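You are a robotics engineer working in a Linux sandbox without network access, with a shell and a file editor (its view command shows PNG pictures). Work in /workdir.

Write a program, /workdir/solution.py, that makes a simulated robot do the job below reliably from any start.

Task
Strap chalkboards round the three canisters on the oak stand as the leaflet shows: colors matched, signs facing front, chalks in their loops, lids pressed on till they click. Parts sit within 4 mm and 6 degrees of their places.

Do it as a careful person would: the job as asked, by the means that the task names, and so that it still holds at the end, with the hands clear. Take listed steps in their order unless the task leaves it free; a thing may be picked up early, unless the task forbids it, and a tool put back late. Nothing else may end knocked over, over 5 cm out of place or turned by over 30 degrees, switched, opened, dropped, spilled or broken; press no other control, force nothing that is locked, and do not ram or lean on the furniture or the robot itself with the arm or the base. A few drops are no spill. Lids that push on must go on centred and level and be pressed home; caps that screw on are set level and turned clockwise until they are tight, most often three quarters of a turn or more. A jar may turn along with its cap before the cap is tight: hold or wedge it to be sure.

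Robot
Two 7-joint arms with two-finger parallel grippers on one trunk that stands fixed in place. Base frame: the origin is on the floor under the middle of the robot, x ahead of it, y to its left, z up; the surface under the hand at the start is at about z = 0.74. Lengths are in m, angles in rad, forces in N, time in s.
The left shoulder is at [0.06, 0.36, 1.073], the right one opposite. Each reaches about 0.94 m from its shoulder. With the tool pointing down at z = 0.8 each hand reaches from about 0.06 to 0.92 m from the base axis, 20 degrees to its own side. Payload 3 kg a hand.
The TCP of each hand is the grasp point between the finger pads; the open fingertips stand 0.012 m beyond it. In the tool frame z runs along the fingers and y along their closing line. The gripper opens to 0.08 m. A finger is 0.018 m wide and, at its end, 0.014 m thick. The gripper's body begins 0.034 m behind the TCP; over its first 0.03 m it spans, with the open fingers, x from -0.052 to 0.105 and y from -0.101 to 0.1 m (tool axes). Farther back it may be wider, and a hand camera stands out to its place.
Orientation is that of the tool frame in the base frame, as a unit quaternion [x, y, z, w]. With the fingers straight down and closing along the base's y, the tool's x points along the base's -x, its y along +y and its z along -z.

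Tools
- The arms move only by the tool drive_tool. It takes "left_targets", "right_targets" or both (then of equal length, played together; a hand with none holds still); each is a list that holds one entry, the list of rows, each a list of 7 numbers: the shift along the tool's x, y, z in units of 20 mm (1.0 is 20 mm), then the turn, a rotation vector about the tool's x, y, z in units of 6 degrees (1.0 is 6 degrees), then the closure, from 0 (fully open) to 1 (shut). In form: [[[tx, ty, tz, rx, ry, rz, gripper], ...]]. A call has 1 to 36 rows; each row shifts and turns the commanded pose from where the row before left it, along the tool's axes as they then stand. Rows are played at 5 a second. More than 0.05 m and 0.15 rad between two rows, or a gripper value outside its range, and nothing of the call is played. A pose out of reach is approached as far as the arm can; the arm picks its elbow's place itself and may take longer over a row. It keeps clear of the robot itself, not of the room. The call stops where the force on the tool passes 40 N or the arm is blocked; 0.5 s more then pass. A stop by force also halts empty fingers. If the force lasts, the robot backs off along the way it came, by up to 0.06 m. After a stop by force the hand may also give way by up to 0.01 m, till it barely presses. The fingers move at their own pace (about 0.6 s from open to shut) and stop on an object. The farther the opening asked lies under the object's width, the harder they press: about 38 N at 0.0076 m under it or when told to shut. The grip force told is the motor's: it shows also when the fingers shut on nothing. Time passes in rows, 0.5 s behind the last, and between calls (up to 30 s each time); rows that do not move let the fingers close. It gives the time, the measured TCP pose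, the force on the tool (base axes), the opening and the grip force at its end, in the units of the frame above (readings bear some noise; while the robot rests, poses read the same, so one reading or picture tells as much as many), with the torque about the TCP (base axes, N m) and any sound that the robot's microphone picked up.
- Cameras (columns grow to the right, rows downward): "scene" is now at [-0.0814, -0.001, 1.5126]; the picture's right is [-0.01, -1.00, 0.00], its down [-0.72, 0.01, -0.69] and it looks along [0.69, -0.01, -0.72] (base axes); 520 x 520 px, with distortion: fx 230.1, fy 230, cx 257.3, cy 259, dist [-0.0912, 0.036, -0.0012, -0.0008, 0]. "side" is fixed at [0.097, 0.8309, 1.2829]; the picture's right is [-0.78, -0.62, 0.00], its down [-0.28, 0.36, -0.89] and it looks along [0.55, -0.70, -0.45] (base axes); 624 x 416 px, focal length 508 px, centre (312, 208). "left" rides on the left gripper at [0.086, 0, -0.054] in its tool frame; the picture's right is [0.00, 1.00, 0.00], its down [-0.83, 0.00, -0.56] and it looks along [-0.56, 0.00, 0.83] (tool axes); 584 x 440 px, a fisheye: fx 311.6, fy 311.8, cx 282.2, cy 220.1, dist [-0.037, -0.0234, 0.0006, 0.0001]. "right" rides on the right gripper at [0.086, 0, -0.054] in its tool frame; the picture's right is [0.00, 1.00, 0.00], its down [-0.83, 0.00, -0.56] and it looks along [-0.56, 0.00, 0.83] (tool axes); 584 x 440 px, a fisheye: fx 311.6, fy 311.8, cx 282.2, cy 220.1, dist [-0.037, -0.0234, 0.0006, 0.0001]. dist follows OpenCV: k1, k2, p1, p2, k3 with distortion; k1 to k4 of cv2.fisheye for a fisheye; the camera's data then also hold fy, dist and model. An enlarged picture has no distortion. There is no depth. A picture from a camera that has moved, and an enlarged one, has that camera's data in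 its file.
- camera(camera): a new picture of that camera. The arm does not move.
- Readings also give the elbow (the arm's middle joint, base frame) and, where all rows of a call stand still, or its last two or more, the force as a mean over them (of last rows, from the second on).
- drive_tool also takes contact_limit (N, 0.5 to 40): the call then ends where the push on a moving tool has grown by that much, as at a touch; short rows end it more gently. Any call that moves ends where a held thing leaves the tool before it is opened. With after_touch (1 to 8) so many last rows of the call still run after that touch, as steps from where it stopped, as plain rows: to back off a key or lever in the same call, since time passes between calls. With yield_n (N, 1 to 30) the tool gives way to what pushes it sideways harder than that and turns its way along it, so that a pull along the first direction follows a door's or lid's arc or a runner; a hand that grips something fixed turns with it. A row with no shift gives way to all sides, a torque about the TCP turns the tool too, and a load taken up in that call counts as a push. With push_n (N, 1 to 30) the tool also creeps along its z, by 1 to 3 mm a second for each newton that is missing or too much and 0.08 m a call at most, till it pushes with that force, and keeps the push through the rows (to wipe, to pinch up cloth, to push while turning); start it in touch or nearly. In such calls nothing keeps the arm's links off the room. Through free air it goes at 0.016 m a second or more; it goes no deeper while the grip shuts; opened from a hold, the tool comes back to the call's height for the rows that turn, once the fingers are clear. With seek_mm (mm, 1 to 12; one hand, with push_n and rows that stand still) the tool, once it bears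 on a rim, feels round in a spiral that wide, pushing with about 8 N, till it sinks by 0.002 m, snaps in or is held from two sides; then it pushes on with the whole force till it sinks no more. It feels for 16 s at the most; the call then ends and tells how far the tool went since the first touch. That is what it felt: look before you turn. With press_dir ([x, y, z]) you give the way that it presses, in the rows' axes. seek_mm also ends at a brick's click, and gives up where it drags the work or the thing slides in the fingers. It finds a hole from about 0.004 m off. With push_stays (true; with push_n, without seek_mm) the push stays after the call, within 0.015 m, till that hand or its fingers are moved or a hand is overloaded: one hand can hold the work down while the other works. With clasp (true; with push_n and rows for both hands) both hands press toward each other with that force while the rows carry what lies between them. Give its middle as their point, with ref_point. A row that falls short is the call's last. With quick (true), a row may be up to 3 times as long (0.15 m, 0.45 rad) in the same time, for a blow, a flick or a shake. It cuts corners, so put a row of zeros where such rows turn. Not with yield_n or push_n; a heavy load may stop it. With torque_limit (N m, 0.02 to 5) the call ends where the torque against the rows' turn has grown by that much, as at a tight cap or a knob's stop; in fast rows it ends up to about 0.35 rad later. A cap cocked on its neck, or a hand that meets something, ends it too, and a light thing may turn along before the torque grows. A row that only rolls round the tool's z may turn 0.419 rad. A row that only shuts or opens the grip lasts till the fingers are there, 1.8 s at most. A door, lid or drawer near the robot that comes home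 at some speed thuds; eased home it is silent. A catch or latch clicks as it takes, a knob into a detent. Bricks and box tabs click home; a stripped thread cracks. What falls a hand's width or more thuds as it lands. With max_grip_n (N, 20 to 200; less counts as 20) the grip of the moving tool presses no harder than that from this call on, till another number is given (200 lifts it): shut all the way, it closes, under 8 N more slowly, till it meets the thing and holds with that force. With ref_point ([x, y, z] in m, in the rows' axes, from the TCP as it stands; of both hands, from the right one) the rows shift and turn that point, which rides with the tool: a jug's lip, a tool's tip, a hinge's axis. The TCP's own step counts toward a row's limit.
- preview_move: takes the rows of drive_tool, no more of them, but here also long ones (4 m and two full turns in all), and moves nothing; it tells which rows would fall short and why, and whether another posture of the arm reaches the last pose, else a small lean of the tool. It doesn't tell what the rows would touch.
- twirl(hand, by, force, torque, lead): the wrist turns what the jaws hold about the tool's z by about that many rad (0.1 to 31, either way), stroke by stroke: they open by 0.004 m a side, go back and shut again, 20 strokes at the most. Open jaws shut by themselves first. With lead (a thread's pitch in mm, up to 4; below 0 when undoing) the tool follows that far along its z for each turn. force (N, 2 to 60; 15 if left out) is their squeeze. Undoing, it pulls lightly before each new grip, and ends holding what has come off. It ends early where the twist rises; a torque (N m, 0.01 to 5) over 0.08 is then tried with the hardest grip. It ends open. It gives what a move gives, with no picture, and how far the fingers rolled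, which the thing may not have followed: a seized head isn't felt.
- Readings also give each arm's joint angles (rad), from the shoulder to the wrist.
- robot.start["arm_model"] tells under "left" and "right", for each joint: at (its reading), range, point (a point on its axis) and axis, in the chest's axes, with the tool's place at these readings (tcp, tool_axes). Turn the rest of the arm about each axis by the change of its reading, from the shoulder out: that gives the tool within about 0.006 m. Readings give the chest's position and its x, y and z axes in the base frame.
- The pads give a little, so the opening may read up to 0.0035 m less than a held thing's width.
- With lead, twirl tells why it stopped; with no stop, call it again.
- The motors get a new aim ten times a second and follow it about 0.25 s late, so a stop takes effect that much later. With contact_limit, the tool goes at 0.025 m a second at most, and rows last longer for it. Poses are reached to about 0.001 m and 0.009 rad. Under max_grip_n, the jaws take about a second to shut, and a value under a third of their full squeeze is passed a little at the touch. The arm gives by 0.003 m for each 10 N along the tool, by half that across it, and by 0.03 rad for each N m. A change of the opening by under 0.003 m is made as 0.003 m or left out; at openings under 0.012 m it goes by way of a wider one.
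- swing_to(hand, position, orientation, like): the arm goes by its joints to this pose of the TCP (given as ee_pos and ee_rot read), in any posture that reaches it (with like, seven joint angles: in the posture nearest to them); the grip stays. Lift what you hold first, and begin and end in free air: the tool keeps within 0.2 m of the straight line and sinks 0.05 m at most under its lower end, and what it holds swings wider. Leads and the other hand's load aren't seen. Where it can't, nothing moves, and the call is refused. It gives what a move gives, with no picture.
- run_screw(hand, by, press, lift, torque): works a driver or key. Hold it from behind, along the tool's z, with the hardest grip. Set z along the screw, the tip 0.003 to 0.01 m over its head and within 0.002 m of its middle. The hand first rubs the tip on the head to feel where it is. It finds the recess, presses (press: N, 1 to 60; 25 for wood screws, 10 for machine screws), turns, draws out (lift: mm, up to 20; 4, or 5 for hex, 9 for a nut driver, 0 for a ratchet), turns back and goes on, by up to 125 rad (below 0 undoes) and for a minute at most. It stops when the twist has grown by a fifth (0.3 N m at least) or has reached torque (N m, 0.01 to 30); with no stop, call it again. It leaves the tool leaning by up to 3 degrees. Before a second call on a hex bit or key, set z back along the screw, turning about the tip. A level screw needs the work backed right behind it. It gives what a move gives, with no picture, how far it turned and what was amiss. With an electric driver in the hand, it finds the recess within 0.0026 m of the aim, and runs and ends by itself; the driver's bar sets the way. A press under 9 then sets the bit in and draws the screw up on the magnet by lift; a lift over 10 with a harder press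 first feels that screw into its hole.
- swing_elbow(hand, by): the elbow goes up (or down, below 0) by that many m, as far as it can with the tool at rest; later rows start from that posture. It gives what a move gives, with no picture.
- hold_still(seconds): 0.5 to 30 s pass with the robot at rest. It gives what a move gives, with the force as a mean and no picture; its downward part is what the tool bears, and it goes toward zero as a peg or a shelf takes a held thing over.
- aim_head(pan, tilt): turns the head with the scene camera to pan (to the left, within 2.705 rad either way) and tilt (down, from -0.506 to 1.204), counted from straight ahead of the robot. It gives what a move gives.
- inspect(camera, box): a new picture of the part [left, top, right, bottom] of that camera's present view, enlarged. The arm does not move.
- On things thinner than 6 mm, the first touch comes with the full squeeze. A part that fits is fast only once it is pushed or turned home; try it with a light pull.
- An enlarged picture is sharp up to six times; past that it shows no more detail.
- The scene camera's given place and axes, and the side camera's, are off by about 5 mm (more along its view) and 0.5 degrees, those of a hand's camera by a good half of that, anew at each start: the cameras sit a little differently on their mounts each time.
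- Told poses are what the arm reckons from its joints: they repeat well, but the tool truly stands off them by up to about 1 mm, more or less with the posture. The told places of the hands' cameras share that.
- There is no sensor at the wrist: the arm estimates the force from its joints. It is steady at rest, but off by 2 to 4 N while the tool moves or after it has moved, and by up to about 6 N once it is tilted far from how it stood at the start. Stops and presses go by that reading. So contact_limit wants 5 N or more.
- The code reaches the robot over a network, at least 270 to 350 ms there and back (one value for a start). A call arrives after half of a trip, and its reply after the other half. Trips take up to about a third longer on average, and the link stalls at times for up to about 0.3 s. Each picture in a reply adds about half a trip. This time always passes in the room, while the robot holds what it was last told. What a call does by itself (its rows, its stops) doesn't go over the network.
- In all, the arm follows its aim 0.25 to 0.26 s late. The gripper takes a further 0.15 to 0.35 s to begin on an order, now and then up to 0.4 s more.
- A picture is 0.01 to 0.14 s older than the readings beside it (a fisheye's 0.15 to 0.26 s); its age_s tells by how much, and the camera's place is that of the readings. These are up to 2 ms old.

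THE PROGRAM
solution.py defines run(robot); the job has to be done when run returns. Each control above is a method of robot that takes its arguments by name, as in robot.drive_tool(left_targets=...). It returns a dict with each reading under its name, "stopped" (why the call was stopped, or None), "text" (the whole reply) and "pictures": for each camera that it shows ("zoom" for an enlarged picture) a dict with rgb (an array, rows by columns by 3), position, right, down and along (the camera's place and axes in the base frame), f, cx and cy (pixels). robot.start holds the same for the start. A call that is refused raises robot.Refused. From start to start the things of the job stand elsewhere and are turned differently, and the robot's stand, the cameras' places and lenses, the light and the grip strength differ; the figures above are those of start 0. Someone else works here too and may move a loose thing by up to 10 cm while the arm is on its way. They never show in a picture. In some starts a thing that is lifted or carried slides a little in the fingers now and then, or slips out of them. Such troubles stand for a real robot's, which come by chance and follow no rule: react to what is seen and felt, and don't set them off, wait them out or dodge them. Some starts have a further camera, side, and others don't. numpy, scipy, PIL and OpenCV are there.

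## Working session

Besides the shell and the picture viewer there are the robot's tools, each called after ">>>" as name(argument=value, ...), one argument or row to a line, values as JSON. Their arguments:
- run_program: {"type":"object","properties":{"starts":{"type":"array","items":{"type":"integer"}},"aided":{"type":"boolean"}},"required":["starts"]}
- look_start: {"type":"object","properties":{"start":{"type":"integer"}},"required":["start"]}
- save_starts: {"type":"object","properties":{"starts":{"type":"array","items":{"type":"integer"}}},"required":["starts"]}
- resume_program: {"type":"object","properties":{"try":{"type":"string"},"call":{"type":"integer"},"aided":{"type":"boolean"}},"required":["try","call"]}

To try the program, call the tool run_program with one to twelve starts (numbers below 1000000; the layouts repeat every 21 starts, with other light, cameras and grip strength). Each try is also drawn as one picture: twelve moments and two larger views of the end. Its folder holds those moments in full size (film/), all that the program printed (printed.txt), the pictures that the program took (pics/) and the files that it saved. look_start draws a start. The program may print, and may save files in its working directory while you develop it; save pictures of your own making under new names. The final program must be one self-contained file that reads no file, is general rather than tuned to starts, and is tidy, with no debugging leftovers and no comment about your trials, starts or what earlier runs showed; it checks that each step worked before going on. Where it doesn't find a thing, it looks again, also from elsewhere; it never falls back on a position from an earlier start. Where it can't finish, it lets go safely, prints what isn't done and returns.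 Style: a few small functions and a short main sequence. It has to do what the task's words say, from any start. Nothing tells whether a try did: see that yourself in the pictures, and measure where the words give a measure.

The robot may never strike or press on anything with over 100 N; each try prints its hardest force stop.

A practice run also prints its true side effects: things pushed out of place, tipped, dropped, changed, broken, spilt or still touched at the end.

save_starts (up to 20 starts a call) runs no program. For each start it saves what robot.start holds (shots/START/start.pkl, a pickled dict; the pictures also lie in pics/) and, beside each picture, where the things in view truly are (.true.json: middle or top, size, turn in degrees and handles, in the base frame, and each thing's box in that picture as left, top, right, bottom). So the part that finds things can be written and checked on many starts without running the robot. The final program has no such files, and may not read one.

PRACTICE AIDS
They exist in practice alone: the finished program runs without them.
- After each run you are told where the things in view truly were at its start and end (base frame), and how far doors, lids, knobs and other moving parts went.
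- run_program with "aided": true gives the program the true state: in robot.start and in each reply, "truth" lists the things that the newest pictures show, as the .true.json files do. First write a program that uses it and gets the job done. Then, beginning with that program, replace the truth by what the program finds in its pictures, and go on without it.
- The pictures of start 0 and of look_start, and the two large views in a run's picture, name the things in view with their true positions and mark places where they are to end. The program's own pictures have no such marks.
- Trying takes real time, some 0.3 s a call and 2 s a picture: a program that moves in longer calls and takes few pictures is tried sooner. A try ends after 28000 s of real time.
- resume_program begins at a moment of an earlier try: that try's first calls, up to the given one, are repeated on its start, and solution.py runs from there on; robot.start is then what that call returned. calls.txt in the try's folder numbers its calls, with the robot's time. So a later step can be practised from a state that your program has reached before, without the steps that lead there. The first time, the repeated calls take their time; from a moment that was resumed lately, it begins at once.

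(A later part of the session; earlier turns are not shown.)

```bash
cd /workdir; cat src/3_arm.py src/4_plan.py
```

```text
# ---------------------------------------------------------------- the robot

class Setback(Exception):
    """A step did not work; the table is looked over again before the next try."""


class Standstill(Setback):
    """As things stand, trying again would not help."""


class Camera:
    def __init__(self, robot, name):
        self.robot, self.name, self.mount = robot, name, np.eye(4)
        self.lens = robot.camera(camera=name)["pictures"][name]
        self.white = palest(self.lens["rgb"])

    def zoom(self, told, point, radius, foreground=()):
        """An enlarged picture of a ball round a point, from the camera's present pose."""
        x, y, z = carry(inverse(told), point)
        off_axis, focal = np.hypot(x, y) + 1e-9, self.lens["f"]
        fisheye, size = self.lens.get("model") == "fisheye", np.array(self.lens["rgb"].shape[1::-1])
        spread, depth = (np.arctan2(off_axis, z), np.hypot(off_axis, z)) if fisheye else (off_axis / z, z)
        half = min(focal * np.arctan2(radius, depth), 0.45 * size.min())
        middle = np.clip([self.lens["cx"], self.lens["cy"]] + focal * spread * np.array([x, y]) / off_axis, half, size - half)
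        reply = self.robot.inspect(camera=self.name, box=[int(edge) for edge in (*(middle - half), *(middle + half))])
        return View(reply["pictures"]["zoom"], self, foreground)


class Arm:
    MAX_STRETCH, MAX_TWIST, MAX_TILT = 714, 152, 72

    def __init__(self, robot, side, both):
        self.robot, self.side, self.sign, self.both = robot, side, 1 if side == "left" else -1, both
        self.shoulder = np.multiply(robot.start["chest position"], 1000) + [60, 360 * self.sign, 0]
        self.home = shift(300, 700 * self.sign, self.shoulder[2] + 25) @ DOWN
        self.read(robot.start)
        self.aim, self.opening, self.clicked = self.tcp, self.gap, False
        self.camera = Camera(robot, side)
        self.eye = inverse(self.tcp) @ camera_pose(self.camera.lens)

    def read(self, reply):
        self.tcp = shift(*np.multiply(reply[self.side + "_ee_pos"], 1000))
        self.tcp[:3, :3] = Rotation.from_quat(reply[self.side + "_ee_rot"]).as_matrix()
        self.gap, self.force = 1000 * reply[self.side + "_finger_gap"], np.linalg.norm(reply[self.side + "_contact_force"])

    def look(self, point, radius):
        hands = [(PALM + finger_solids(arm.gap), arm.tcp) for arm in self.both]
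        return self.camera.zoom(self.tcp @ self.eye, point, radius, hands)

    def twist(self, pose):
        """How far the wrist is turned from the middle of its range, and the hand's yaw counted on from there."""
        middle = bearing(pose[:3, 3] - self.shoulder) - 45 * self.sign
        twist = (bearing(pose[:3, 1]) - 90 - middle + 180) % 360 - 180
        return twist, middle + twist

    def effort(self, pose):
        """A cost that grows toward the arm's limits and is infinite beyond them."""
        wrist = pose[:3, 3] - 207 * pose[:3, 2] - self.shoulder
        along = wrist @ pose[:3, 2]
        stretch, twist = np.hypot(along, np.sqrt(wrist @ wrist - along ** 2) - 88), abs(self.twist(pose)[0])
        tilt = 180 - slant(pose)
        if stretch > self.MAX_STRETCH or twist > self.MAX_TWIST or tilt > self.MAX_TILT:
            return np.inf
        return (max(stretch - 650, 0) / 38) ** 3 + 0.6 * (twist / self.MAX_TWIST) ** 2 + (max(tilt - 45, 0) / 15) ** 2

    def line(self, start, end, step):
        """Poses along a straight line, with the wrist turning the way that its range allows."""
        yaw0, yaw1 = self.twist(start)[1], self.twist(end)[1]
        lean, way = turn(z=-yaw0) @ start, end[:3, 3] - start[:3, 3]
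        tilt = to_step(inverse(lean) @ turn(z=-yaw1) @ end)[3:]
        count = int(max(np.linalg.norm(way) / step, (abs(yaw1 - yaw0) + np.linalg.norm(tilt)) / 8)) + 1
        for share in np.arange(1, count + 1) / count:
            pose = turn(z=yaw0 + share * (yaw1 - yaw0)) @ lean @ turn(*share * tilt)
            pose[:3, 3] = start[:3, 3] + share * way
            yield pose

    def move(self, *goals, step=45, **options):
        """Drives through the goals; gives the reason if it was stopped."""
        poses = [pose for start, end in zip((self.aim, *goals), goals) for pose in self.line(start, end, step)]
        for first in range(0, len(poses), 36):
            path = [self.aim, *poses[first:first + 36]]
            rows = [[*map(float, to_step(inverse(a) @ b) / ([20] * 3 + [6] * 3)), float(np.clip(1 - self.opening / 80, 0, 1))]
                    for a, b in zip(path, path[1:])]
            reply = self.robot.drive_tool(**{self.side + "_targets": [rows]}, **options)
            self.read(reply)
            self.clicked |= bool(re.search("heard.*(snap|click)", reply["text"]))
            miss = to_step(inverse(path[-1]) @ self.tcp)
            lost = reply["stopped"] or np.abs(miss).max() > 3
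            self.aim = self.tcp if lost else path[-1] @ from_step(0.3 * miss)
            if reply["stopped"]:
                return reply["stopped"]
            if lost and first + 36 < len(poses):
                return "it lost its way"
        return None

    def go(self, *goals, step=45, within=3.0):
        """Moves through free air and makes sure of arriving."""
        for _ in range(4):
            stopped = self.move(*goals, step=step)
            if stopped or self.force > 18:
                raise Setback(f"the {self.side} arm was stopped: {stopped or 'it met something'}")
            goals = goals[-1:]
            miss = np.abs(to_step(inverse(goals[0]) @ self.tcp))
            if miss.max() < within:
                return
        if miss.max() > 3:
            raise Setback(f"the {self.side} arm fell short")

    def swing(self, goal):
        """Moves through free air by the joints, so as to arrive with the elbow up; in straight moves it wanders."""
        azimuth, wrist = -self.sign * bearing(goal[:3, 3] - self.shoulder), self.sign * self.twist(goal)[0] - 45
        try:
            self.read(self.robot.swing_to(hand=self.side, position=list(goal[:3, 3] / 1000),
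                                          orientation=list(Rotation.from_matrix(goal[:3, :3]).as_quat()),
                                          like=list(np.radians([azimuth, 0, 0, 125, 0, 50, wrist]))))
            self.aim = self.tcp
        except self.robot.Refused:
            self.go(goal)

    def grip(self, opening):
        self.opening = opening
        self.move(*[self.aim] * 5)


# ---------------------------------------------------------------- planning

Plan = namedtuple("Plan", "cost arm grasp start goal onward", defaults=[None] * 5)
JAW_ROOM = 12  # how much wider than a part the fingers open
RUN_UP = 26  # from how far off they slide onto it
MARGINS = (4.5, 0), (1.5, 15)  # the room kept round the palm, and the cost of keeping no more than that


def lattice(solids, spacing):
    grids = [np.meshgrid(*(np.linspace(a, b, int((b - a) / spacing) + 2) for a, b in zip(s.low, s.high))) for s in solids]
    return np.concatenate([np.stack(grid, -1).reshape(-1, 3) for grid in grids])


PALM_POINTS = lattice(PALM + FITTINGS, 13)


def depths(points, scene, margin):
    """For each thing nearby, grown by the margin, how far the points would have to rise to be above it."""
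    for solids, pose in ((grown(solids, margin), pose) for solids, pose in scene):
        size = np.linalg.norm(np.abs([corner for s in solids for corner in s[:2]]).max(0))
        above = carry(inverse(pose), points[np.linalg.norm(points[:, :2] - pose[:2, 3], axis=1) < size] + [0, 0, 300])
        if len(above):
            yield 300 - cast(solids, above, np.tile(-pose[2, :3], (len(above), 1)))[0].min()


def covered(points, scene, margin):
    return any(depth > 0 for depth in depths(points, scene, margin))


def way_out(pose, grasp):
    """The direction in which the open fingers leave a part at this pose."""
    return (pose @ grasp.above)[:3, 2]


def hand_fits(cell, part, pose, grasp, others, margin):
    """Whether the open hand can come down, slide onto the part at this pose, and shut."""
    palm, opened, shutting = (carry(inverse(grasp.above) @ grasp.pose, points) for points in (
        PALM_POINTS, lattice(finger_solids(grasp.width + JAW_ROOM), 4), lattice(finger_solids(grasp.width, JAW_ROOM), 4)))
    own, others, way = [(part.solids, inverse(grasp.above))], others + cell.table, way_out(pose, grasp)
    steps = [shift(*back * way) @ pose @ grasp.above for back in ((0, RUN_UP / 2, RUN_UP) if way[2] < 0.99 else [0])]
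    return not (any(covered(carry(step, palm), others, margin) or covered(carry(step, shutting), others, 0.5) for step in steps)
                or covered(palm, own, margin) or covered(opened, own, 0))


def leaflet_cost(cell, tcp):
    """The less the hand reaches over to where the leaflet leans, the better."""
    x, y, z = (carry(tcp, PALM_POINTS) - [cell.back, *cell.stand.pose[1:3, 3]]).T
    return np.max((x - 0.35 * z) * (np.abs(y) < 400), initial=0) / 15


def hover_over(part, pose):
    x, y, z = part.kind.hover
    return shift(z=z) @ pose @ shift(x, y)


def easiest_hold(cell, arm, part, pose, grasp, beside=()):
    """The cost of holding the part so at this pose, and that pose, spun as suits the arm if the part is round."""
    others, spun = [*cell.scene(part), *beside], [pose @ symmetry for symmetry in part.symmetries]
    options = [(max(arm.effort(p @ grasp.pose), arm.effort(hover_over(part, p) @ grasp.pose)), p) for p in spun]
    options = [(cost + leaflet_cost(cell, p @ grasp.pose) + view_cost(arm, part, p, grasp, others), p)
               for cost, p in options if cost < np.inf]
    for (margin, risk), (cost, p) in product(MARGINS, sorted(options, key=lambda option: option[0])):
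        if hand_fits(cell, part, p, grasp, others, margin):
            return cost + risk, p
    return np.inf, pose


def view_cost(arm, part, pose, grasp, scene):
    """A chalk's loop is small, and the hand's camera must see it past the lids."""
    if part.kind is not CHALK:
        return 0
    mouth = carry(pose, np.array([0, 0, 24.0]))
    eye = (shift(z=35) @ pose @ grasp.pose @ arm.eye)[:3, 3]
    return 5 * hidden(mouth + np.array([[8, 0, 0], [-8, 0, 0], [0, 8, 0], [0, -8, 0]]), eye, scene).mean()


def cheapest(plans):
    return min([Plan(np.inf), *plans], key=lambda plan: plan.cost)


def plan_move(cell, part, start, goal, arms=None, grasps=None, beside=()):
    """The easiest way for one arm to take the part from start, with more solids beside it there, to goal.
    Its cost is infinite if there is none. A way that has failed before costs more."""
    best = Plan(np.inf)
    for grasp, arm in product(sorted(grasps or part.kind.grasps, key=lambda g: g.cost), arms or cell.arms):
        cost = grasp.cost + 2 * sum(plan.arm is arm and plan.grasp is grasp for plan in part.failures)
        if cost < best.cost:
            setting, end = easiest_hold(cell, arm, part, goal, grasp)
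            if cost + setting < best.cost:
                taking, begin = easiest_hold(cell, arm, part, start, grasp, beside)
                best = cheapest([best, Plan(cost + setting + taking, arm, grasp, begin, end)])
    return best


def plan_way(cell, part, start, goal):
    """One move or, for a part that lies flat, two: one hand holds it out aslant, and the other takes it on from there."""
    plans = [plan_move(cell, part, start, goal)]
    for (giver, taker), offer in product((cell.arms, cell.arms[::-1]), part.kind.offers):
        meeting = shift(430, 0, cell.level + 260) @ turn(x=-45 * giver.sign) @ turn(z=-90 * giver.sign) @ DOWN
        first = plan_move(cell, part, start, meeting @ inverse(offer.pose), [giver], [offer])
        if first.arm:
            hand = PALM + FITTINGS + finger_solids(offer.width, JAW_ROOM), first.goal @ offer.pose
            onward = plan_move(cell, part, first.goal, goal, [taker], beside=[hand])
            plans.append(first._replace(cost=first.cost + onward.cost, onward=onward))
    return cheapest(plans)


def plan_turn(cell, stand):
    """The easiest way to turn the stand on its spot until it faces the robot, more or less."""
    body, others, plans = lattice(stand.solids, 12), cell.scene(stand), []
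    for aside in range(-25, 26, 5):
        goal = shift(*stand.pose[:3, 3]) @ turn(z=aside - 90)
        if not covered(carry(goal, body), others, 5):
            plan = plan_move(cell, stand, stand.pose, goal)
            plans.append(plan._replace(cost=plan.cost + abs(aside) / 40))
    return cheapest(plans)


def free_spots(cell, part):
    """Places on the bare table, clear of everything else, those nearest to the farther shoulder first."""
    x, y = cell.stand.pose[:2, 3]
    spots = np.array(list(product(np.arange(x - 400, x + 30, 20), np.arange(y - 600, y + 600, 20), [cell.level])))
    disc = lattice([box((-66, 66), (-66, 66), (0, 0))], 10)
    disc, others, given = disc[np.linalg.norm(disc, axis=1) < 68], cell.scene(part), []
    far = np.max([np.linalg.norm(spots - arm.shoulder, axis=1) for arm in cell.arms], 0)
    for spot in spots[far.argsort()]:
        if all(np.linalg.norm(spot - other) > 45 for other in given):
            if cell.bare(spot + disc) and not covered(spot + disc, others, 5):
                given.append(spot)
                yield spot


def stops(cell, part, goal):
    """Where a part can be set down to be taken anew: on the table or in the empty place of one like it.
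    Those that don't stand by themselves go on the table only if they have fallen, and then flat."""
    attitudes = [DOWN @ inverse(offer.pose) for offer in part.kind.offers if slant(part.pose) > 20] if part.kind.support else [goal]
    spots = free_spots(cell, part) if attitudes else ()
    on_table = ((shift(*spot) @ part.resting(attitude), None) for spot in spots for attitude in attitudes)
    yield from islice(on_table, 3)
    yield from ((twin.host.pose @ twin.seat, twin.host) for twin in cell.twins(part) if twin is not part and twin.host.placed)
    yield from islice(on_table, 12)


def plan_part(cell, part, goal):
    """The next move for a part: straight to its goal or, if that is much harder, to a stop on the way.
    Gives the plan and what the part is set on, which is None for the table."""
    best, host = plan_way(cell, part, part.pose, goal), part.host
    cost = best.cost
    for index, (stop, base) in enumerate(stops(cell, part, goal) if cost > 7 else ()):
        if index > 4 and cost < np.inf:
            break
        onward = plan_way(cell, part, stop, goal).cost + 4
        if onward < cost:
            first = plan_move(cell, part, part.pose, stop)
            if first.cost + onward < cost:
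                best, host, cost = first, base, first.cost + onward
    return best, host
```

```bash
cd /workdir; cat src/5_find.py
```

```text
# ---------------------------------------------------------------- knowing where things are

CONFIRMED = 0.5
RESTING, TUMBLED = (6, 6, 0.7, 0.4, 0.4, 6), (8, 8, 12, 10, 10, 10)
TABLE_AREA = (300, -900), (1100, 750)
Match = namedtuple("Match", "share pose")


def best_of(matches):
    return max(matches, key=lambda match: match.share)


class Cell:
    """The robot and what it knows of the table."""

    def __init__(self, robot):
        self.arms = []
        self.arms += [Arm(robot, side, self.arms) for side in ("left", "right")]
        robot.aim_head(pan=0.0, tilt=0.75)
        self.head, self.views, self.level = Camera(robot, "scene"), [], 740.0
        self.parts = canister_set()
        self.stand = self.parts[0]

    def scene(self, skip=None):
        """The solids on the table, with the rack and the chalk holder but without the part to skip."""
        things = [(p.solids, p.pose) for p in self.parts if p is not skip]
        supports = [(p.kind.support, p.pose if p.taken_from is None else p.taken_from) for p in self.parts if p.kind.support]
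        things += [(solids, pose) for solids, pose in supports if pose is not None and slant(pose) < 10]
        return [(solids, pose) for solids, pose in things if pose is not None]

    @property
    def table(self):
        return [(TABLE, shift(z=self.level))]

    @property
    def back(self):
        """How far off the leaflet may begin; it leans back behind the stand."""
        return (700 if self.stand.pose is None else self.stand.pose[0, 3]) + 85

    def twins(self, part):
        """The parts just like this one that are not yet in place, itself included."""
        return [p for p in self.parts if p.kind is part.kind and p.colour == part.colour and not p.placed]

    def bare(self, points):
        """Whether the head camera saw the bare table top at all these points."""
        return np.max([view.read(view.colours, PALE, view.project(points)) for view in self.views], 0).min() > 0.5

    def route(self, start, goal, height, girth=105):
        """Up to the height, across and down; the way across keeps all within girth of the tool off the leaflet."""
        ends = [shift(z=max(height - pose[2, 3], 0)) @ pose for pose in (start, goal)]
        limit = self.back - girth if distance(*ends) > 60 else np.inf
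        return [ends[0], *(shift(x=min(limit - pose[0, 3], 0)) @ pose for pose in ends), ends[1], goal]

    def travel(self, arm, goal):
        way = self.route(arm.aim, goal, self.level + 235)
        if distance(arm.tcp, arm.home) < 10:
            arm.swing(way[2])
            way = way[3:]
        arm.go(*way)

    def bring(self, arm, goal, part, hold):
        """Carries a part gently, and no higher than the things on its way demand."""
        body = np.concatenate([PALM_POINTS, lattice(finger_solids(arm.gap), 12), carry(hold, lattice(part.solids, 12))])
        girth, others = np.linalg.norm(body[:, :2], axis=1).max(), self.scene(part) + self.table
        corners = self.route(arm.aim, goal, 0, girth)
        poses = [pose for start, end in zip(corners, corners[1:]) for pose in arm.line(start, end, 20)]
        height = max((pose[2, 3] + depth for pose in poses for depth in depths(carry(pose, body), others, 14)), default=0)
        arm.go(*self.route(arm.aim, goal, height, girth), step=28)

    def park(self, *arms):
        for arm in arms or self.arms:
            if distance(arm.tcp, arm.home) > 10:
                arm.go(*self.route(arm.aim, arm.home, self.level + 235)[:2])
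                arm.swing(arm.home)


def sightings(cell, part, views):
    return [(part, view, cell.scene(part) + view.foreground) for view in views]


def refine(cell, part, views, slack=RESTING, frame=None, by_colour=False, within=5):
    """Corrects a part's pose if the pictures confirm it near there; gives the confirmed share of its edges, else 0."""
    before = part.pose
    reach = int(np.clip(within / views[0].pixel_size(before[:3, 3]), 6, 16))
    frame = shift(*before[:3, 3]) if frame is None else frame
    share = fit(sightings(cell, part, views), frame, slack, reach=reach, by_colour=by_colour)
    if share < CONFIRMED:
        part.pose = before
    return share * (share >= CONFIRMED)


def measure(cell, part, views, slack=RESTING):
    """Refines a pose from close by. One rim is easily taken for the next, so a middling fit is tried from round about."""
    before = part.pose
    matches = [Match(refine(cell, part, views, slack), part.pose)]
    for x, y in ((2, 0), (-2, 0), (0, 2), (0, -2)) if matches[0].share < 0.75 else ():
        part.pose = shift(x, y) @ before
        matches.append(Match(refine(cell, part, views, slack, within=2), part.pose))
    share, part.pose = best_of(matches)
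    return share


def grid(low, high, spacing, level):
    return np.stack(np.meshgrid(*(np.arange(a, b, spacing) for a, b in zip(low, high)), level), -1).reshape(-1, 3)


def unclaimed(cell, part, pose):
    """Whether no other part of the same kind is known to be there."""
    return all(np.linalg.norm(carry(pose - p.pose, part.middle)) > 28 for p in cell.parts
               if p is not part and p.kind is part.kind and p.pose is not None)


def find(cell, part, views, area=TABLE_AREA, slack=RESTING):
    """Searches the pictures for a part that stands upright; its pose becomes None if it isn't there."""
    kind, guesses = part.kind, []
    spots, attitudes = grid(*area, kind.grain, cell.level + kind.height), [turn(z=angle) for angle in kind.turns]
    for view in views:
        likely = spots[coloured(view, [part.colour], kind.size, spots + [0, 0, kind.core])]
        guesses += search(part, view, likely, attitudes, kind.grain, kind.support)
    others = [(p.solids, p.pose) for p in cell.parts if p is not part and p.pose is not None]
    guesses = [(score, pose) for score, pose in guesses
               if unclaimed(cell, part, pose) and not covered(np.array([[*pose[:2, 3], cell.level]]), others, -4)]
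    matches = [Match(0, None)]
    for score, part.pose in sorted(guesses, key=lambda guess: -guess[0])[:6]:
        share = refine(cell, part, views, slack, by_colour=True)
        if share:
            matches.append(Match(share + score / 2, part.pose))
    part.pose = best_of(matches).pose
    return part.pose is not None


def tumbles(part):
    """The part resting on the origin in attitudes all round."""
    axis, spins = (turn(x=90), range(0, 90, 15)) if part.kind is BOARD else (np.eye(4), [0] if part.round else range(0, 360, 24))
    for tilt in np.linspace(0, 180, 13 if part.round else 9):
        for heading, spin in product(np.linspace(0, 360, int(np.sin(np.radians(tilt)) * (24 if part.round else 16)) + 1, endpoint=False), spins):
            yield part.resting(turn(z=heading) @ turn(y=tilt) @ turn(z=spin - heading) @ axis)


def fit_freely(cell, part, views, pose):
    """Fits a part from a guess, free to move in every way; tells how well shape and colour agree then, and the pose."""
    part.pose, seen = pose, sightings(cell, part, views)
    for _ in range(2):
        shape = fit(seen, shift(*carry(part.pose, part.middle)), TUMBLED, reach=16)
    colour = np.mean([likeness(*sighting) for sighting in seen])
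    return Match(np.sqrt(shape * colour) * unclaimed(cell, part, part.pose), part.pose)


def best_way_round(cell, part, views, pose):
    """The best match among the ways round in which a part looks much the same."""
    ways = [turn(y=quarter) for quarter in range(0, 360, 90)] if part.kind is BOARD else [np.eye(4), turn(x=180)]
    return best_of(fit_freely(cell, part, views, pose @ shift(z=part.middle[2]) @ way @ shift(z=-part.middle[2])) for way in ways)


def find_fallen(cell, part, views, point, guesses):
    """Searches close pictures for a part that lies near a point in any attitude, on the table or up on other things."""
    paints, attitudes = list({solid.colour for solid in part.solids} - {PALE}), list(tumbles(part))
    area = point[:2] - 120, point[:2] + 120
    upright = [part.pose] if find(cell, part, views, area) else []
    matches = [Match(0, None), *(fit_freely(cell, part, views, pose) for pose in guesses + upright)]
    for height, view in product((5, 25, 50, 85, 115), views):
        spots = grid(*area, 5, cell.level + height)
        for _, pose in search(part, view, spots[coloured(view, paints, part.radius, spots + [0, 0, 15])], attitudes, 5):
            share, pose = fit_freely(cell, part, [view], pose)
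            if share > 0.25:
                matches.append(fit_freely(cell, part, views, pose))
        if view is views[-1] and best_of(matches).share > 0.7:
            break
    return best_of(matches)


def settled(cell, part, pose):
    """The pose raised out of the table if need be, and that of a round part spun until its y lies level."""
    pose = pose @ turn(z=bearing(pose[2, :2]) * part.round)
    return shift(z=max(cell.level - carry(pose, part.outline)[:, 2].min(), 0)) @ pose


def traces(cell, part, views, near):
    """The few places where pictures show the part's colour and no known part explains it, those near a point first."""
    spots, found = grid(*TABLE_AREA, 4, cell.level + 10), []
    alike = [(grown(p.solids, 5), p.pose) for p in cell.parts if p is not part and p.colour == part.colour and p.pose is not None]
    for view in views:
        eye, hits = view.pose[:3, 3], spots[view.read(view.colours, part.colour, view.project(spots)) > 0.5]
        found.append(hits[~hidden(2 * hits - eye, eye, alike)])
    spots, places = np.concatenate(found), []
    size = np.minimum(KDTree(spots).query_ball_point(spots, 20, return_length=True), 20)
    weight = size * (size > 5) / (100 + np.linalg.norm((spots - near)[:, :2], axis=1)) ** 2
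    while len(places) < 2 and weight.any():
        places.append(spots[weight.argmax()])
        weight[np.linalg.norm(spots - places[-1], axis=1) < 100] = 0
    return places


def photograph_table(cell):
    cell.park()
    told = camera_pose(cell.head.lens)
    cell.views = [cell.head.zoom(told, np.array([700, y, cell.level]), 340) for y in (380, -70, -520)]


def survey(cell):
    """Looks the table over with the head camera: checks each loose part, and searches for those that are gone."""
    photograph_table(cell)
    loose, stand_was = [p for p in cell.parts if p is cell.stand or not p.placed], cell.stand.pose
    for part in loose:
        if part.pose is not None and not refine(cell, part, cell.views, by_colour=True):
            part.pose = None
    for part in sorted(loose, key=lambda p: p is cell.stand):
        if part.pose is None:
            find(cell, part, cell.views)
    if stand_was is not None:
        if cell.stand.pose is None or np.abs(to_step(inverse(stand_was) @ cell.stand.pose)).max() < 2:
            cell.stand.pose = stand_was


def look_from(cell, arm, point, rotation, away, radius, aside=0):
    """Points the hand's camera at a point from a distance, or a little past it, and takes a picture."""
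    pose = rotation.copy()
    pose[:3, 3] = point - carry(pose @ arm.eye, np.array([aside, 0, away])) + pose[:3, 3]
    for _ in range(30):
        if arm.effort(pose) > 4 or pose[0, 3] > cell.back:
            pose[:2, 3] += 15 * unit((arm.shoulder - pose[:3, 3])[:2])
    if distance(arm.tcp, pose) > 250:
        cell.travel(arm, pose)
    else:
        arm.go(pose)
    return arm.look(point, radius)


def look_down(cell, point, tilts, away, radius):
    """Pictures of a point that the nearer hand takes from above, one for each roll and lean."""
    arm = min(cell.arms, key=lambda arm: np.linalg.norm(point - arm.shoulder))
    facing, arm.opening = turn(z=bearing(point - arm.shoulder) - 20 * arm.sign) @ DOWN, 80
    views = [look_from(cell, arm, point, facing @ turn(*tilt), away, radius) for tilt in tilts]
    cell.park()
    return views


def leads(cell, part, guesses):
    """Points near which a lost part may lie, the likeliest first. The last ones come from going over the table
    with the hands' cameras, which see behind what hides it from the head."""
    near = np.array([*((600, 0) if part.left_at is None else part.left_at[:2]), cell.level + 10])
    yield from (carry(pose, part.middle) for pose in guesses)
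    yield from sorted([*traces(cell, part, cell.views, near), near], key=lambda point: np.linalg.norm(point - near) or 170)
    for x, y in product((cell.back - 240, cell.back - 30), (-430, -140, 140, 430)):
        views = look_down(cell, np.array([x, y, cell.level]), [(0, 18)], 380, 400)
        if find(cell, part, views):
            yield carry(part.pose, part.middle)
        yield from traces(cell, part, views, np.array([x, y, cell.level]))[:1]


def likely_poses(cell, part):
    """Its place, if the part was put there, and where the head camera sees it, which can't tell how far off that is."""
    poses = [part.host.pose @ part.seat] if part.inserted else []
    if part.pose is not None:
        sight = unit(part.pose[:3, 3] - cell.views[0].pose[:3, 3])
        poses += [shift(*depth * sight) @ part.pose for depth in (0, -14, 14, -28, 28, 42)]
    return poses


def hunt(cell, part):
    """Finds a part that may have fallen: looks from two sides at each lead, and from two more at what seems to be it."""
    guesses, tried = likely_poses(cell, part), []
    for point in leads(cell, part, guesses):
        if all(np.linalg.norm(point - other) > 70 for other in tried):
            tried.append(point)
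            views = look_down(cell, point, [(20, 18), (-20, 18)], 280, 130)
            share, pose = find_fallen(cell, part, views, point, guesses)
            if share > 0.3:
                views += look_down(cell, carry(pose, part.middle), [(0, 0), (0, 40)], 270, part.radius + 25)
                share, pose = best_way_round(cell, part, views, pose)
            if share > CONFIRMED:
                part.pose = settled(cell, part, pose)
                return
    part.pose = None
    raise Standstill(f"the {part.name} was not found")


def calibrate_hand(cell, arm, attempt):
    """Finds how the hand's camera sits on its mount by looking at one part from several sides; gives that part."""
    marks = [p for p in cell.parts if p.kind in (CANISTER, STRAP) and p.pose is not None]
    if not marks:
        raise Setback("there is nothing to calibrate on")
    marks.sort(key=lambda p: np.linalg.norm(p.pose[:3, 3] - arm.shoulder - [480, 0, 0]))
    mark = marks[attempt % min(len(marks), 2)]
    arm.opening, views = 80, []
    for yaw, roll, lean, away, aside in ((-30, 0, -14, 230, 0), (-80, 0, 24, 210, 0), (-10, 0, 15, 200, 110), (-10, 0, 15, 200, -110),
                                         (0, 22, 8, 220, 0), (30, -22, 8, 220, 0), (90, 0, 24, 170, 0)):
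        point = carry(mark.pose, mark.middle)
        facing = turn(z=bearing(point - arm.shoulder) - arm.sign * (yaw + 20))
        views.append(look_from(cell, arm, point, facing @ DOWN @ turn(roll, lean), away, 70, aside))
        if len(views) == 1 and not find(cell, mark, views, (point[:2] - 40, point[:2] + 40), (8, 8, 8, 0.6, 0.6, 6)):
            raise Setback(f"the {mark.name} was not where it had been seen")
    for reach in (24, 6):
        share = fit(sightings(cell, mark, views), mark.pose, (20, 20, 20, 0.3, 0.3, 10), (3, 3, 4, 0.4, 0.4, 0.4), reach)
    if share < 0.6:
        raise Setback(f"the {arm.side} camera's pictures do not agree")
    return mark


def calibrate(cell, attempt):
    """Sets the three cameras and the table's height right against the arms' own readings."""
    for camera in (cell.head, *(arm.camera for arm in cell.arms)):
        camera.mount = np.eye(4)
    survey(cell)
    marks = []
    for arm in cell.arms:
        marks.append(calibrate_hand(cell, arm, attempt))
        cell.park()
    cell.level = np.mean([mark.pose[2, 3] for mark in marks])
    for part in cell.parts:
        if part not in marks:
            part.pose = None
    seen = [sighting for mark in marks for sighting in sightings(cell, mark, cell.views)]
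    for reach in (18, 6):
        share = fit(seen, np.eye(4), (0,) * 6, (5, 5, 8, 0.5, 0.5, 0.5), reach)
    if share < CONFIRMED:
        raise Setback("the head camera does not agree with the hands' cameras")
    return True
```

```bash
cd /workdir; cat src/6_job.py
```

```text
# ---------------------------------------------------------------- moving parts

def holding(arm, grasp):
    return grasp.width - min(4, grasp.width - 1.2) < arm.gap < grasp.width + 3


def look_at(arm, part, pose=None):
    pose = part.pose if pose is None else pose
    return arm.look(carry(pose, part.middle), min(part.radius + 12, 130))


def feel_toward(arm, goal, within):
    """Moves slowly to a pose and makes sure of arriving; tells whether the way was free."""
    for _ in range(4):
        if arm.move(goal, step=5, contact_limit=7):
            return False
        if np.abs(to_step(inverse(goal) @ arm.tcp)).max() < within:
            break
    return True


def pick(cell, part, plan):
    """Measures the part from close by and takes it; gives its pose in the hand."""
    arm, grasp, views = plan.arm, plan.grasp, []
    part.pose, arm.opening = plan.start, grasp.width + JAW_ROOM
    run_up, upright = shift(*RUN_UP * way_out(part.pose, grasp)), slant(part.pose) < 20
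    if part.kind is BOARD and upright:
        facing = turn(z=bearing(part.pose[:2, 0]) + 90) @ DOWN @ turn(y=-10)
        views.append(look_from(cell, arm, part.pose[:3, 3], facing, 170, 60))
        arm.go(shift(z=34) @ run_up @ part.pose @ grasp.pose)
    else:
        cell.travel(arm, shift(z=34) @ run_up @ part.pose @ grasp.pose)
    views.append(look_at(arm, part))
    if not measure(cell, part, views, (4, 4, 0.7, 1.5, 1.5, 6) if part.kind.support else RESTING):
        raise Setback(f"the {part.name} is not where it was seen")
    tcp = part.pose @ grasp.pose
    arm.go(run_up @ tcp, within=0.8)
    if not feel_toward(arm, tcp, 1.5) and distance(arm.tcp, tcp) > 3:
        raise Setback(f"the fingers met something above the {part.name}")
    x, _, z, _, pivot, _ = to_step(inverse(arm.tcp) @ tcp)
    arm.grip(0)
    if not holding(arm, grasp):
        raise Setback(f"the fingers did not get the {part.name}")
    part.inserted = False
    if part.taken_from is None:
        part.taken_from = part.pose
    return from_step([x, 0, z, 0, pivot, 0]) @ inverse(grasp.pose)


def measure_in_hand(cell, arm, part, hold):
    """The part's pose in the hand. It may have slid down or pivoted between the fingers, which is believed only if
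    the picture fits that clearly better."""
    view, best, best_hold = look_at(arm, part, arm.tcp @ hold), 0, hold
    guesses = [(0, 0, 0, (0.6, 0.8, 0.6, 0.7, 1.2, 0.6)), *((slide, 0, 0.06, (0.6, 0.8, 3, 0.7, 1.2, 0.6)) for slide in (2, 6, 10)),
               *((slide, pivot, 0.2, (3, 0.8, 3, 0.7, 6, 0.6)) for slide, pivot in product((0, 5, 10), (0, 8, -8, 16, -16, 26, -26)))]
    for slide, pivot, doubt, slack in guesses:
        if best < 0.85 - doubt:
            part.pose = shift(z=-slide) @ arm.tcp @ turn(y=pivot) @ hold
            share = refine(cell, part, [view], slack, arm.tcp)
            if share - doubt > best:
                best, best_hold = share - doubt, inverse(arm.tcp) @ part.pose
    return best_hold


def lower(arm, tcp, entry):
    """Slides the held part down into its place; tells whether it got all the way."""
    if feel_toward(arm, shift(z=entry + 4) @ tcp, 0.45):
        arm.move(shift(z=-1.5) @ tcp, step=2, contact_limit=6)
    return arm.tcp[2, 3] < tcp[2, 3] + 3


def press(arm):
    """Presses a lid down, harder and harder, until it clicks."""
    for force in (21, 27, 33, 40):
        if not arm.clicked:
            arm.move(shift(z=-40) @ arm.aim, step=1.2, contact_limit=force)
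    return arm.clicked


def measure_host(cell, arm, host, goal):
    view = arm.look(goal[:3, 3], 130) if host is cell.stand else look_at(arm, host)
    return measure(cell, host, [view], (4, 4, 1, 0.6, 0.6, 3))


def square_up(arm, strap):
    """Turns a strap that has come to face aside back to the front, by the part that is held in it."""
    angle = bearing(strap.error()[:2, 0])
    if abs(angle) > 2:
        back = strap.pose @ turn(z=-angle) @ inverse(strap.pose)
        if feel_toward(arm, back @ arm.aim, 0.8):
            strap.pose = back @ strap.pose


def place(cell, part, plan, host, hold):
    """Measures the held part and its host from one standpoint and sets the one on the other, or on the table.
    If it catches, it is tried again, and then a little to each side. Tells whether it went in."""
    arm, goal, kind = plan.arm, plan.goal, part.kind
    entry, seat = kind.entry * bool(host or kind.support and slant(goal) < 10), inverse(host.pose) @ goal if host else None
    for attempt, nudge in enumerate(((0, 0), (0, 0), (1.6, 0), (-1.6, 0), (0, 1), (0, -1))):
        hover = hover_over(part, goal) @ inverse(hold)
        if attempt:
            arm.go(shift(z=max(hover[2, 3] - arm.aim[2, 3], 0)) @ arm.aim, hover, step=8)
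        else:
            cell.bring(arm, hover, part, hold)
        if not holding(arm, plan.grasp):
            raise Setback(f"the {part.name} slipped out of the fingers")
        hold = measure_in_hand(cell, arm, part, hold)
        if host:
            if not measure_host(cell, arm, host, goal):
                return False
            goal = host.pose @ seat
        arm.clicked, tcp = False, goal @ inverse(hold)
        tcp[:2, 3] += tcp[:2, :2] @ nudge
        if lower(arm, tcp, entry) and (kind is not LID or not host or press(arm)):
            if host and host.kind is STRAP:
                square_up(arm, host)
            part.pose = shift(z=-kind.drop) @ host.pose @ seat if host else goal
            return True
    return False


def let_go(arm, grasp):
    way = way_out(arm.tcp @ inverse(grasp.pose), grasp)
    arm.grip(grasp.width + JAW_ROOM)
    arm.go(*(shift(*offset) @ arm.aim for offset in (5 * way, RUN_UP * way, RUN_UP * way + [0, 0, 30])), step=15)


def accept(part):
    """Counts a part as placed if it was put into its place and has just been seen there."""
    if part.inserted and part.pose is not None:
        if part.round:
            part.pose = min((part.pose @ symmetry for symmetry in part.symmetries), key=slant)
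            part.pose = part.pose @ turn(z=-bearing(part.error()[:2, 0]))
        offset = np.linalg.norm(carry(part.error(), part.middle) - part.middle)
        part.mark(offset < 3.5 and slant(part.error()) < 5 and abs(bearing(part.error()[:2, 0])) < 4)
    return part.placed


def withdraw(cell, plan):
    plan.arm.grip(plan.grasp.width + JAW_ROOM)
    plan.arm.go(plan.arm.aim @ shift(z=-90), step=15)
    cell.park(plan.arm)


def hand_over(cell, part, plan, hold):
    """Holds the part out until the other hand has it too; gives its pose in that hand."""
    giver, onward = plan.arm, plan.onward
    cell.bring(giver, plan.goal @ inverse(hold), part, hold)
    start = giver.tcp @ measure_in_hand(cell, giver, part, hold) @ inverse(plan.goal) @ onward.start
    try:
        cell.travel(onward.arm, start @ shift(z=130) @ onward.grasp.pose)
        return pick(cell, part, onward._replace(start=start))
    except Setback:
        withdraw(cell, onward)
        raise


def lift_and(action, cell, part, plan, *details):
    """Lifts the part and gives the result of an action with it; a setback is passed on only when the hand is empty."""
    try:
        plan.arm.go(shift(z=5) @ plan.arm.aim, shift(z=45) @ plan.arm.aim, step=12)
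        return action(cell, part, plan, *details)
    except Setback as setback:
        if not holding(plan.arm, plan.grasp):
            raise
        print("Setback:", setback)
        return None


def move_part(cell, part, plan, host):
    """Takes a part and sets it down as planned; if that fails, it is put back."""
    try:
        hold, origin = pick(cell, part, plan), part.pose
        if plan.onward and (taken := lift_and(hand_over, cell, part, plan, hold)) is not None:
            first, plan, hold, origin = plan, plan.onward, taken, part.taken_from
            withdraw(cell, first)
        if plan.onward or not lift_and(place, cell, part, plan, host, hold):
            lift_and(place, cell, part, plan._replace(goal=origin), None, hold)
            raise Setback(f"the {part.name} would not go into its place")
    except Setback:
        part.failures.append(plan)
        raise
    finally:
        part.left_at = plan.arm.tcp[:3, 3]
        let_go(plan.arm, plan.grasp)
    part.inserted = bool(host) and host is part.host
    if host:
        seat = inverse(host.pose) @ part.pose
        measure_host(cell, plan.arm, host, part.pose)
        part.pose = host.pose @ seat
    if measure(cell, part, [look_at(plan.arm, part)], (2, 2, 1.5, 2, 2, 3)) and (accept(part) or not part.inserted):
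        part.left_at = None


def ready_twins(cell, part):
    return [twin for twin in cell.twins(part) if twin.pose is not None and twin.left_at is None]


def choose_twin(cell, part, goal):
    """Of several parts that are alike, the one that is easiest to bring to the goal becomes this part."""
    twins = ready_twins(cell, part)
    other = min(twins, key=lambda twin: plan_move(cell, twin, twin.pose, goal).cost) if len(twins) > 1 else twins[0]
    part.pose, part.taken_from, other.pose, other.taken_from = other.pose, other.taken_from, part.pose, part.taken_from


def advance(cell, part):
    """Looks the table over and makes the next move that brings the part to its place; tells whether it is there."""
    survey(cell)
    if part.left_at is not None or not ready_twins(cell, part):
        hunt(cell, part)
    if part is cell.stand:
        part.placed = part.pose[0, 1] > 0.7
    if accept(part):
        return True
    if part is cell.stand:
        plan, host = plan_turn(cell, part), None
    else:
        goal = shift(z=part.kind.drop) @ part.host.pose @ part.seat
        if part.left_at is None:
            choose_twin(cell, part, goal)
        plan, host = plan_part(cell, part, goal)
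    if plan.arm is None:
        raise Standstill(f"no hand can take the {part.name} to its place")
    move_part(cell, part, plan, host)
    return part.placed


def persist(robot, action, tries):
    """Repeats an action until it tells of success."""
    for attempt in range(tries):
        try:
            if action(attempt):
                return True
        except (Setback, robot.Refused) as setback:
            print("Setback:", setback)
            if isinstance(setback, Standstill):
                break
    return False


def do_step(robot, cell, parts):
    """Goes round the parts of one step several times, since one that can't be had may be free once the others are placed."""
    for part in 3 * parts:
        if not part.placed and (part.host is None or part.host.placed):
            persist(robot, lambda _: advance(cell, part), 5)


def run(robot):
    cell = Cell(robot)
    if persist(robot, lambda attempt: calibrate(cell, attempt), 6):
        for _, parts in groupby(cell.parts, key=lambda part: part.kind.name):
            do_step(robot, cell, list(parts))
    persist(robot, lambda _: cell.park() or True, 3)
    left = [part.name for part in cell.parts if not part.placed]
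    print("Not done: " + ", ".join(left) if left else "The set is complete.")
```

```bash
cd /workdir; cat dev/sub.py dev/build.sh dev/debug.py dev/drop.py dev/sum.py; cat /tmp/x.py
```

```text
def _p(f): return '/workdir/'+f if '/' in f else f'/workdir/src/{f}.py'
def sub(f,a,b,n=1):
    f=_p(f); s=open(f).read(); assert s.count(a)>=1,(f,a); open(f,'w').write(s.replace(a,b) if n==0 else s.replace(a,b,n))
def between(f,a,b,new):
    f=_p(f); s=open(f).read(); i=s.index(a); j=s.index(b,i) if b else len(s); open(f,'w').write(s[:i]+new+s[j:])
#!/bin/sh
# build.sh            -> final program;  build.sh debug [extra.py] -> with logging
cd /workdir; cat src/[1-9]_*.py > solution.py
[ "$1" = debug ] && cat dev/debug.py $2 >> solution.py
python3 -m pyflakes solution.py 2>/dev/null; python3 -c "import solution" && wc -l solution.py


# ======== development only: logging
import time as _time, pickle as _pickle, traceback as _tb, os as _os, builtins as _bi
np.set_printoptions(precision=2, suppress=True, linewidth=200)
_LOG = open("log.txt", "w"); _S = {"t": 0, "n": 0, "k": 0, "truth": {}, "cpu": 0}
def _say(*a):
    _bi.print(f"[{_S['n']:3d} {_S['t']:6.1f}]", *a, file=_LOG); _LOG.flush()
def print(*a):
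    if a and a[0] == "Setback:": _say("TRUTH", [(t["name"][:14], t.get("centre"), t.get("foot_top_z")) for t in (_S["truth"] or [])] if isinstance(_S["truth"], list) else _S["truth"])
    _say("PRINT", *a); _bi.print(f"[{_S['n']} {_S['t']:.0f}]", *a)
class _Robot:
    def __init__(s, r): s._r = r; s.start = r.start; s.Refused = r.Refused
    def __getattr__(s, name):
        def call(**kw):
            try: r = getattr(s._r, name)(**kw)
            except s.Refused as e: _say("PRINT REFUSED", name, e); raise
            _S["n"] += 1; _S["t"] = r.get("t", _S["t"])
            if r.get("truth"): _S["truth"] = r["truth"]
            if name == "drive_tool":
                h = "left" if "left_targets" in kw else "right"
                extra = [l for l in r["text"].split("\n") if l and not l.startswith(("left", "right", "chest", "head", "t:", "stop"))]
                _say("   drive", h[0], len(kw[h + "_targets"][0]), np.array(r[h + "_ee_pos"]) * 1e3, "F", np.array(r[h + "_contact_force"]), "gap %.1f" % (r[h + "_finger_gap"] * 1e3), np.array(r[h + "_joint angles"]).round(1) if len(kw[h + "_targets"][0]) > 9 and "contact_limit" not in kw else "",
                     {k: v for k, v in kw.items() if "targets" not in k} or "", "STOP " + str(r["stopped"])[11:75] if r["stopped"] else "", extra or "")
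            if name == "swing_to": _say("   SWING", kw["hand"], np.array(r[kw["hand"] + "_ee_pos"]) * 1e3, np.array(r[kw["hand"] + "_joint angles"]).round(1), np.array(kw["like"]).round(1), r["stopped"] or "")
            return r
        return call
_vinit = View.__init__
def _view_init(s, picture, camera, foreground=()):
    _vinit(s, picture, camera, foreground); s.rgb = picture["rgb"]; s.n = _S["n"]
    s.raw = {k: v for k, v in picture.items()}
    _os.makedirs("v", exist_ok=True); cv2.imwrite(f"v/{s.n}.png", s.rgb[..., ::-1])
View.__init__ = _view_init
_fit = fit
def fit(sg, frame, slack, mount_slack=(0,) * 6, reach=8, **kw):
    p0 = sg[0][0].pose; m0 = sg[0][1].camera.mount
    share = _fit(sg, frame, slack, mount_slack, reach, **kw)
    p, v = sg[0][:2]; head = v.camera.name == "scene"; _S["k"] += 1
    rec = dict(k=_S["k"], kind=p.kind.name, colour=p.colour, name=p.name, before=p0, after=p.pose, frame=frame, slack=slack, reach=reach, share=share, mount=m0, cam=v.camera.name, white=v.camera.white,
               views=[(x[1].n, {k: a for k, a in x[1].raw.items() if k != "rgb"}, [([tuple(s) for s in so], po) for so, po in x[2]]) for x in sg])
    if not head and slack != (8, 8, 12, 10, 10, 10):
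        with open("fits.pkl", "ab") as f: _pickle.dump(rec, f)
        _say(f" fit#{_S['k']}", p.name, v.camera.name, [x[1].n for x in sg], "share %.2f" % share, "moved", to_step(inverse(frame) @ p.pose @ inverse(p0) @ frame), "at", to_step(p.pose))
    if any(mount_slack): _say(" mount", v.camera.name, to_step(v.camera.mount), "share %.2f" % share)
    return share
def _wrap(name, after=None):
    f = globals()[name]
    def g(*a, **kw):
        t = _time.process_time(); r = f(*a, **kw)
        _say(name.upper(), *[x.name for x in a if isinstance(x, Part)], *(after(r, *a) if after else ()), "cpu %.1f" % (_time.process_time() - t)); return r
    globals()[name] = g
_wrap("survey", lambda r, c: [" ".join("%s:%s" % (p.name[:2] + p.name[-6:-1].split("(")[-1][:1], "None" if p.pose is None else "%.0f,%.0f,%.0f" % tuple(to_step(p.pose)[[0, 1, 5]])) for p in c.parts if not p.placed or p is c.stand)])
_wrap("find", lambda r, c, p, *a: [r, None if p.pose is None else to_step(p.pose)])
_wrap("find_fallen", lambda r, c, p, v, pt, g: ["%.2f" % r.share, "at", pt, None if r.pose is None else (carry(r.pose, p.middle), "tilt %.0f" % slant(r.pose))])
def _state(cell):
    return dict(level=cell.level, cams=[(c.mount, c.white) for c in (cell.head, *(a.camera for a in cell.arms))],
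                parts={p.name: (p.local, p.taken_from, p.inserted, p.placed) for p in cell.parts})
def _hunted(r, c, p):
    _pickle.dump(dict(name=p.name, state=_state(c), head=[], hand=[], side="left"), open(f"hunt_{_S['n']}.pkl", "wb"))
    return [carry(p.pose, p.middle), "tilt %.0f az %.0f" % (slant(p.pose), bearing(p.pose[:2, 2]))]
_wrap("hunt", _hunted)
def _gname(g): return "%g/%d" % (g.width, round(np.degrees(np.arcsin((inverse(g.above) @ g.pose)[2, 0]))))
def _show(pl): return "none" if pl.arm is None else f"{pl.arm.side} {_gname(pl.grasp)}" + (" > " + _show(pl.onward) if pl.onward else f" goal {to_step(pl.goal)}")
_wrap("plan_part", lambda r, c, p, g: ["cost %.1f" % r[0].cost, _show(r[0]), "on", r[1] and r[1].name])
_wrap("hand_over", lambda r, *a: [to_step(r)])
_wrap("plan_turn", lambda r, c, p: ["cost %.1f" % r.cost, r.arm and r.arm.side, r.arm and to_step(r.goal)])
_wrap("lower", lambda r, arm, tcp, e: [r, "off", to_step(shift(*arm.tcp[:3, 3]) @ inverse(shift(*tcp[:3, 3])))[:3]])
_wrap("measure_in_hand", lambda r, c, arm, p, h: ["change", to_step(r @ inverse(h))])
_accept = accept
def accept(p):
    r = _accept(p)
    if p.inserted and p.pose is not None: _say("MISFIT", p.name, "%.2f" % np.linalg.norm(carry(p.error(), p.middle) - p.middle), r, to_step(p.error()))
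    return r
_persist = persist
def persist(robot, action, tries): return _persist(robot, action, min(tries, globals().get("_TRIES", 99)))
_run = run
def run(robot):
    _R = _Robot(robot)
    try: _run(_R)
    except Exception: print(_tb.format_exc())
    _say("FINAL", [(t["name"], t["centre"], t["yaw"], t.get("tilt")) for t in _R.camera(camera="scene").get("truth", [])])
    _say("END cpu", _time.process_time())

# ---- development only: artificial drops, with a record of how the part lies afterwards
import random as _random
_TRIES = globals().get("_TRIES", 5)
_CHANCE = globals().get("_CHANCE", {"chalkboard": 1, "chalk": 1, "lid": 0.5, "strap": 0.35, "canister": 0.35})
_D = {"arm": None, "done": set(), "fell": None, "skip": set()}
_getattr = _Robot.__getattr__
def _patched(s, name):
    call = _getattr(s, name)
    if name != "drive_tool" or not _D["arm"]: return call
    def drop(**kw):
        key = _D["arm"].side + "_targets"; rows = kw[key][0]; _D["arm"], k = None, min(_D["rng"].randint(2, 9), len(rows) - 2)
        rows = rows[:k + 3]
        for r in rows[k:]: r[6] = max(0, 1 - (_D["gap"] + 14) / 80)
        r = call(**{key: [rows]}); r["stopped"] = "the held thing left the tool (made)"; return r
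    return drop
_Robot.__getattr__ = _patched
_bring = Cell.bring
def _bring_drop(cell, arm, goal, part, hold):
    _D.setdefault("rng", _random.Random(int(cell.stand.pose[0, 3] * 1e4)))
    if part.name not in _D["done"] and _D["rng"].random() < _CHANCE.get(part.kind.name, 0):
        _D.update(arm=arm, gap=arm.gap, fell=(part, arm))
    _D["done"].add(part.name)
    try: _bring(cell, arm, goal, part, hold)
    finally:
        if _D["fell"]: arm.grip(0)
Cell.bring = _bring_drop
_move_part = move_part
def move_part(cell, part, plan, host):
    try: _move_part(cell, part, plan, host)
    finally:
        if _D["fell"]:
            arm, where, _D["fell"] = plan.arm, plan.arm.tcp[:3, 3].copy(), None
            near = lambda T: sorted([t for t in T if t["name"].endswith(part.kind.name)], key=lambda t: np.linalg.norm(np.array(t["centre"][:2]) * 1e3 - where[:2]))
            mine = lambda T: [t for t in near(T) if (part.kind.colour is not None or COLOUR_NAMES[part.colour] in t["name"]) and not any(
                p is not part and p.kind is part.kind and p.pose is not None and np.linalg.norm(carry(p.pose, p.middle) - np.array(t["centre"]) * 1e3) < 12 for p in cell.parts)]
            T = mine(arm.robot.camera(camera=arm.side).get("truth", [])); n0 = _S["n"]
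            photograph_table(cell); T = T or mine(arm.robot.camera(camera="scene").get("truth", []))
            t = T[0] if T else None
            _say("DROPPED", part.name, where, t and {k: t.get(k) for k in ("centre", "yaw", "tilt", "foot_top_z")}, "stand", to_step(cell.stand.pose)[[0, 1, 5]])
# sum.py RUNS... : per run one line of anything unusual, and the final true errors in the stand's frame
import sys,re,ast,numpy as np
for run in sys.argv[1:]:
    o=[]; cur=''; worst=0; fin=''
    for l in open(run+'/log.txt'):
        n=l[1:l.index(' ',4 if l[1]==' ' else 1)].strip() if l[0]=='[' else ''; l=l[l.find(']')+1:].strip()
        if l.startswith('PLAN'):
            m=re.match(r'PLAN_PART (\w+) ?\(?(\w?)',l); cur=f'{m[1][:6]}-{m[2]}'
        elif l.startswith('MISFIT'):
            if 'False' in l: o.append(f'{n} {cur} MISFIT '+re.sub(' +',' ',l.split('False')[1]))
            else: worst=max(worst,float(l.split()[3]))
        elif l.startswith('LOWER False'): o.append(f'{n} {cur} CATCH%.0f'%float(re.findall(r'[-\d.]+',l.split('off')[1])[2]))
        elif l.startswith('MEAS'):
            v=np.array(re.search(r'\[(.*)\]',l)[1].split(),float)
            if abs(v[[0,2]]).max()>3 or abs(v[3:]).max()>4: o.append(f'{n} {cur} SLID'+str(v[[0,2,4]].round().tolist()).replace(' ','').replace('.0',''))
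        elif l.startswith('PRINT') and 'complete' not in l: o.append(f'{n} {cur} !!'+('SLIP' if 'left the tool' in l else l[6:].replace('Setback: the ','')[:70]))
        elif 'STOP' in l and 'passed its limit' in l or 'blocked' in l: o.append(f'{n} {cur} FORCE')
        elif l.startswith('FINAL') and len(l)>10:
            T=ast.literal_eval(l[6:]); st=[t for t in T if 'stand' in t[0]][0]; a=np.radians(st[2]); R=np.array([[np.cos(a),np.sin(a)],[-np.sin(a),np.cos(a)]])
            nominal={'canister':(0,-4,795),'strap':(8.5,-8.4,811),'chalkboard':(0,-56.3,820),'lid':(0,-4,851),'chalk':(52.6,-4,836)}; e={}
            for name,c,yaw,tilt in T:
                k=name.split()[-1]
                if k in nominal:
                    p=R@(np.subtract(c[:2],st[1][:2])*1e3)-nominal[k][:2]; xs=[{'green':-116,'pink':0,'blue':116}[name.split()[0]]] if name.split()[0] in('green','pink','blue') else (-116,0,116)
                    d=min(np.linalg.norm([p[0]-x,p[1],c[2]*1e3-nominal[k][2]]) for x in xs); an=abs((yaw-st[2]+180)%360-180) if k in('strap','chalkboard') else 0
                    e[k]=np.maximum(e.get(k,0),[d,an,tilt or 0])
            fin=f'{len(T)} seen; '+' '.join('%s %.1f/%d/%d'%(k[:2]+k[-1],*v) for k,v in e.items())
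    print(run.split('/')[-1],'worst %.1f'%worst,fin); 
    if o: print('    ',' | '.join(o))
_TRIES = 4
_CHANCE = {"chalkboard": 0.8, "chalk": 0.8}
```

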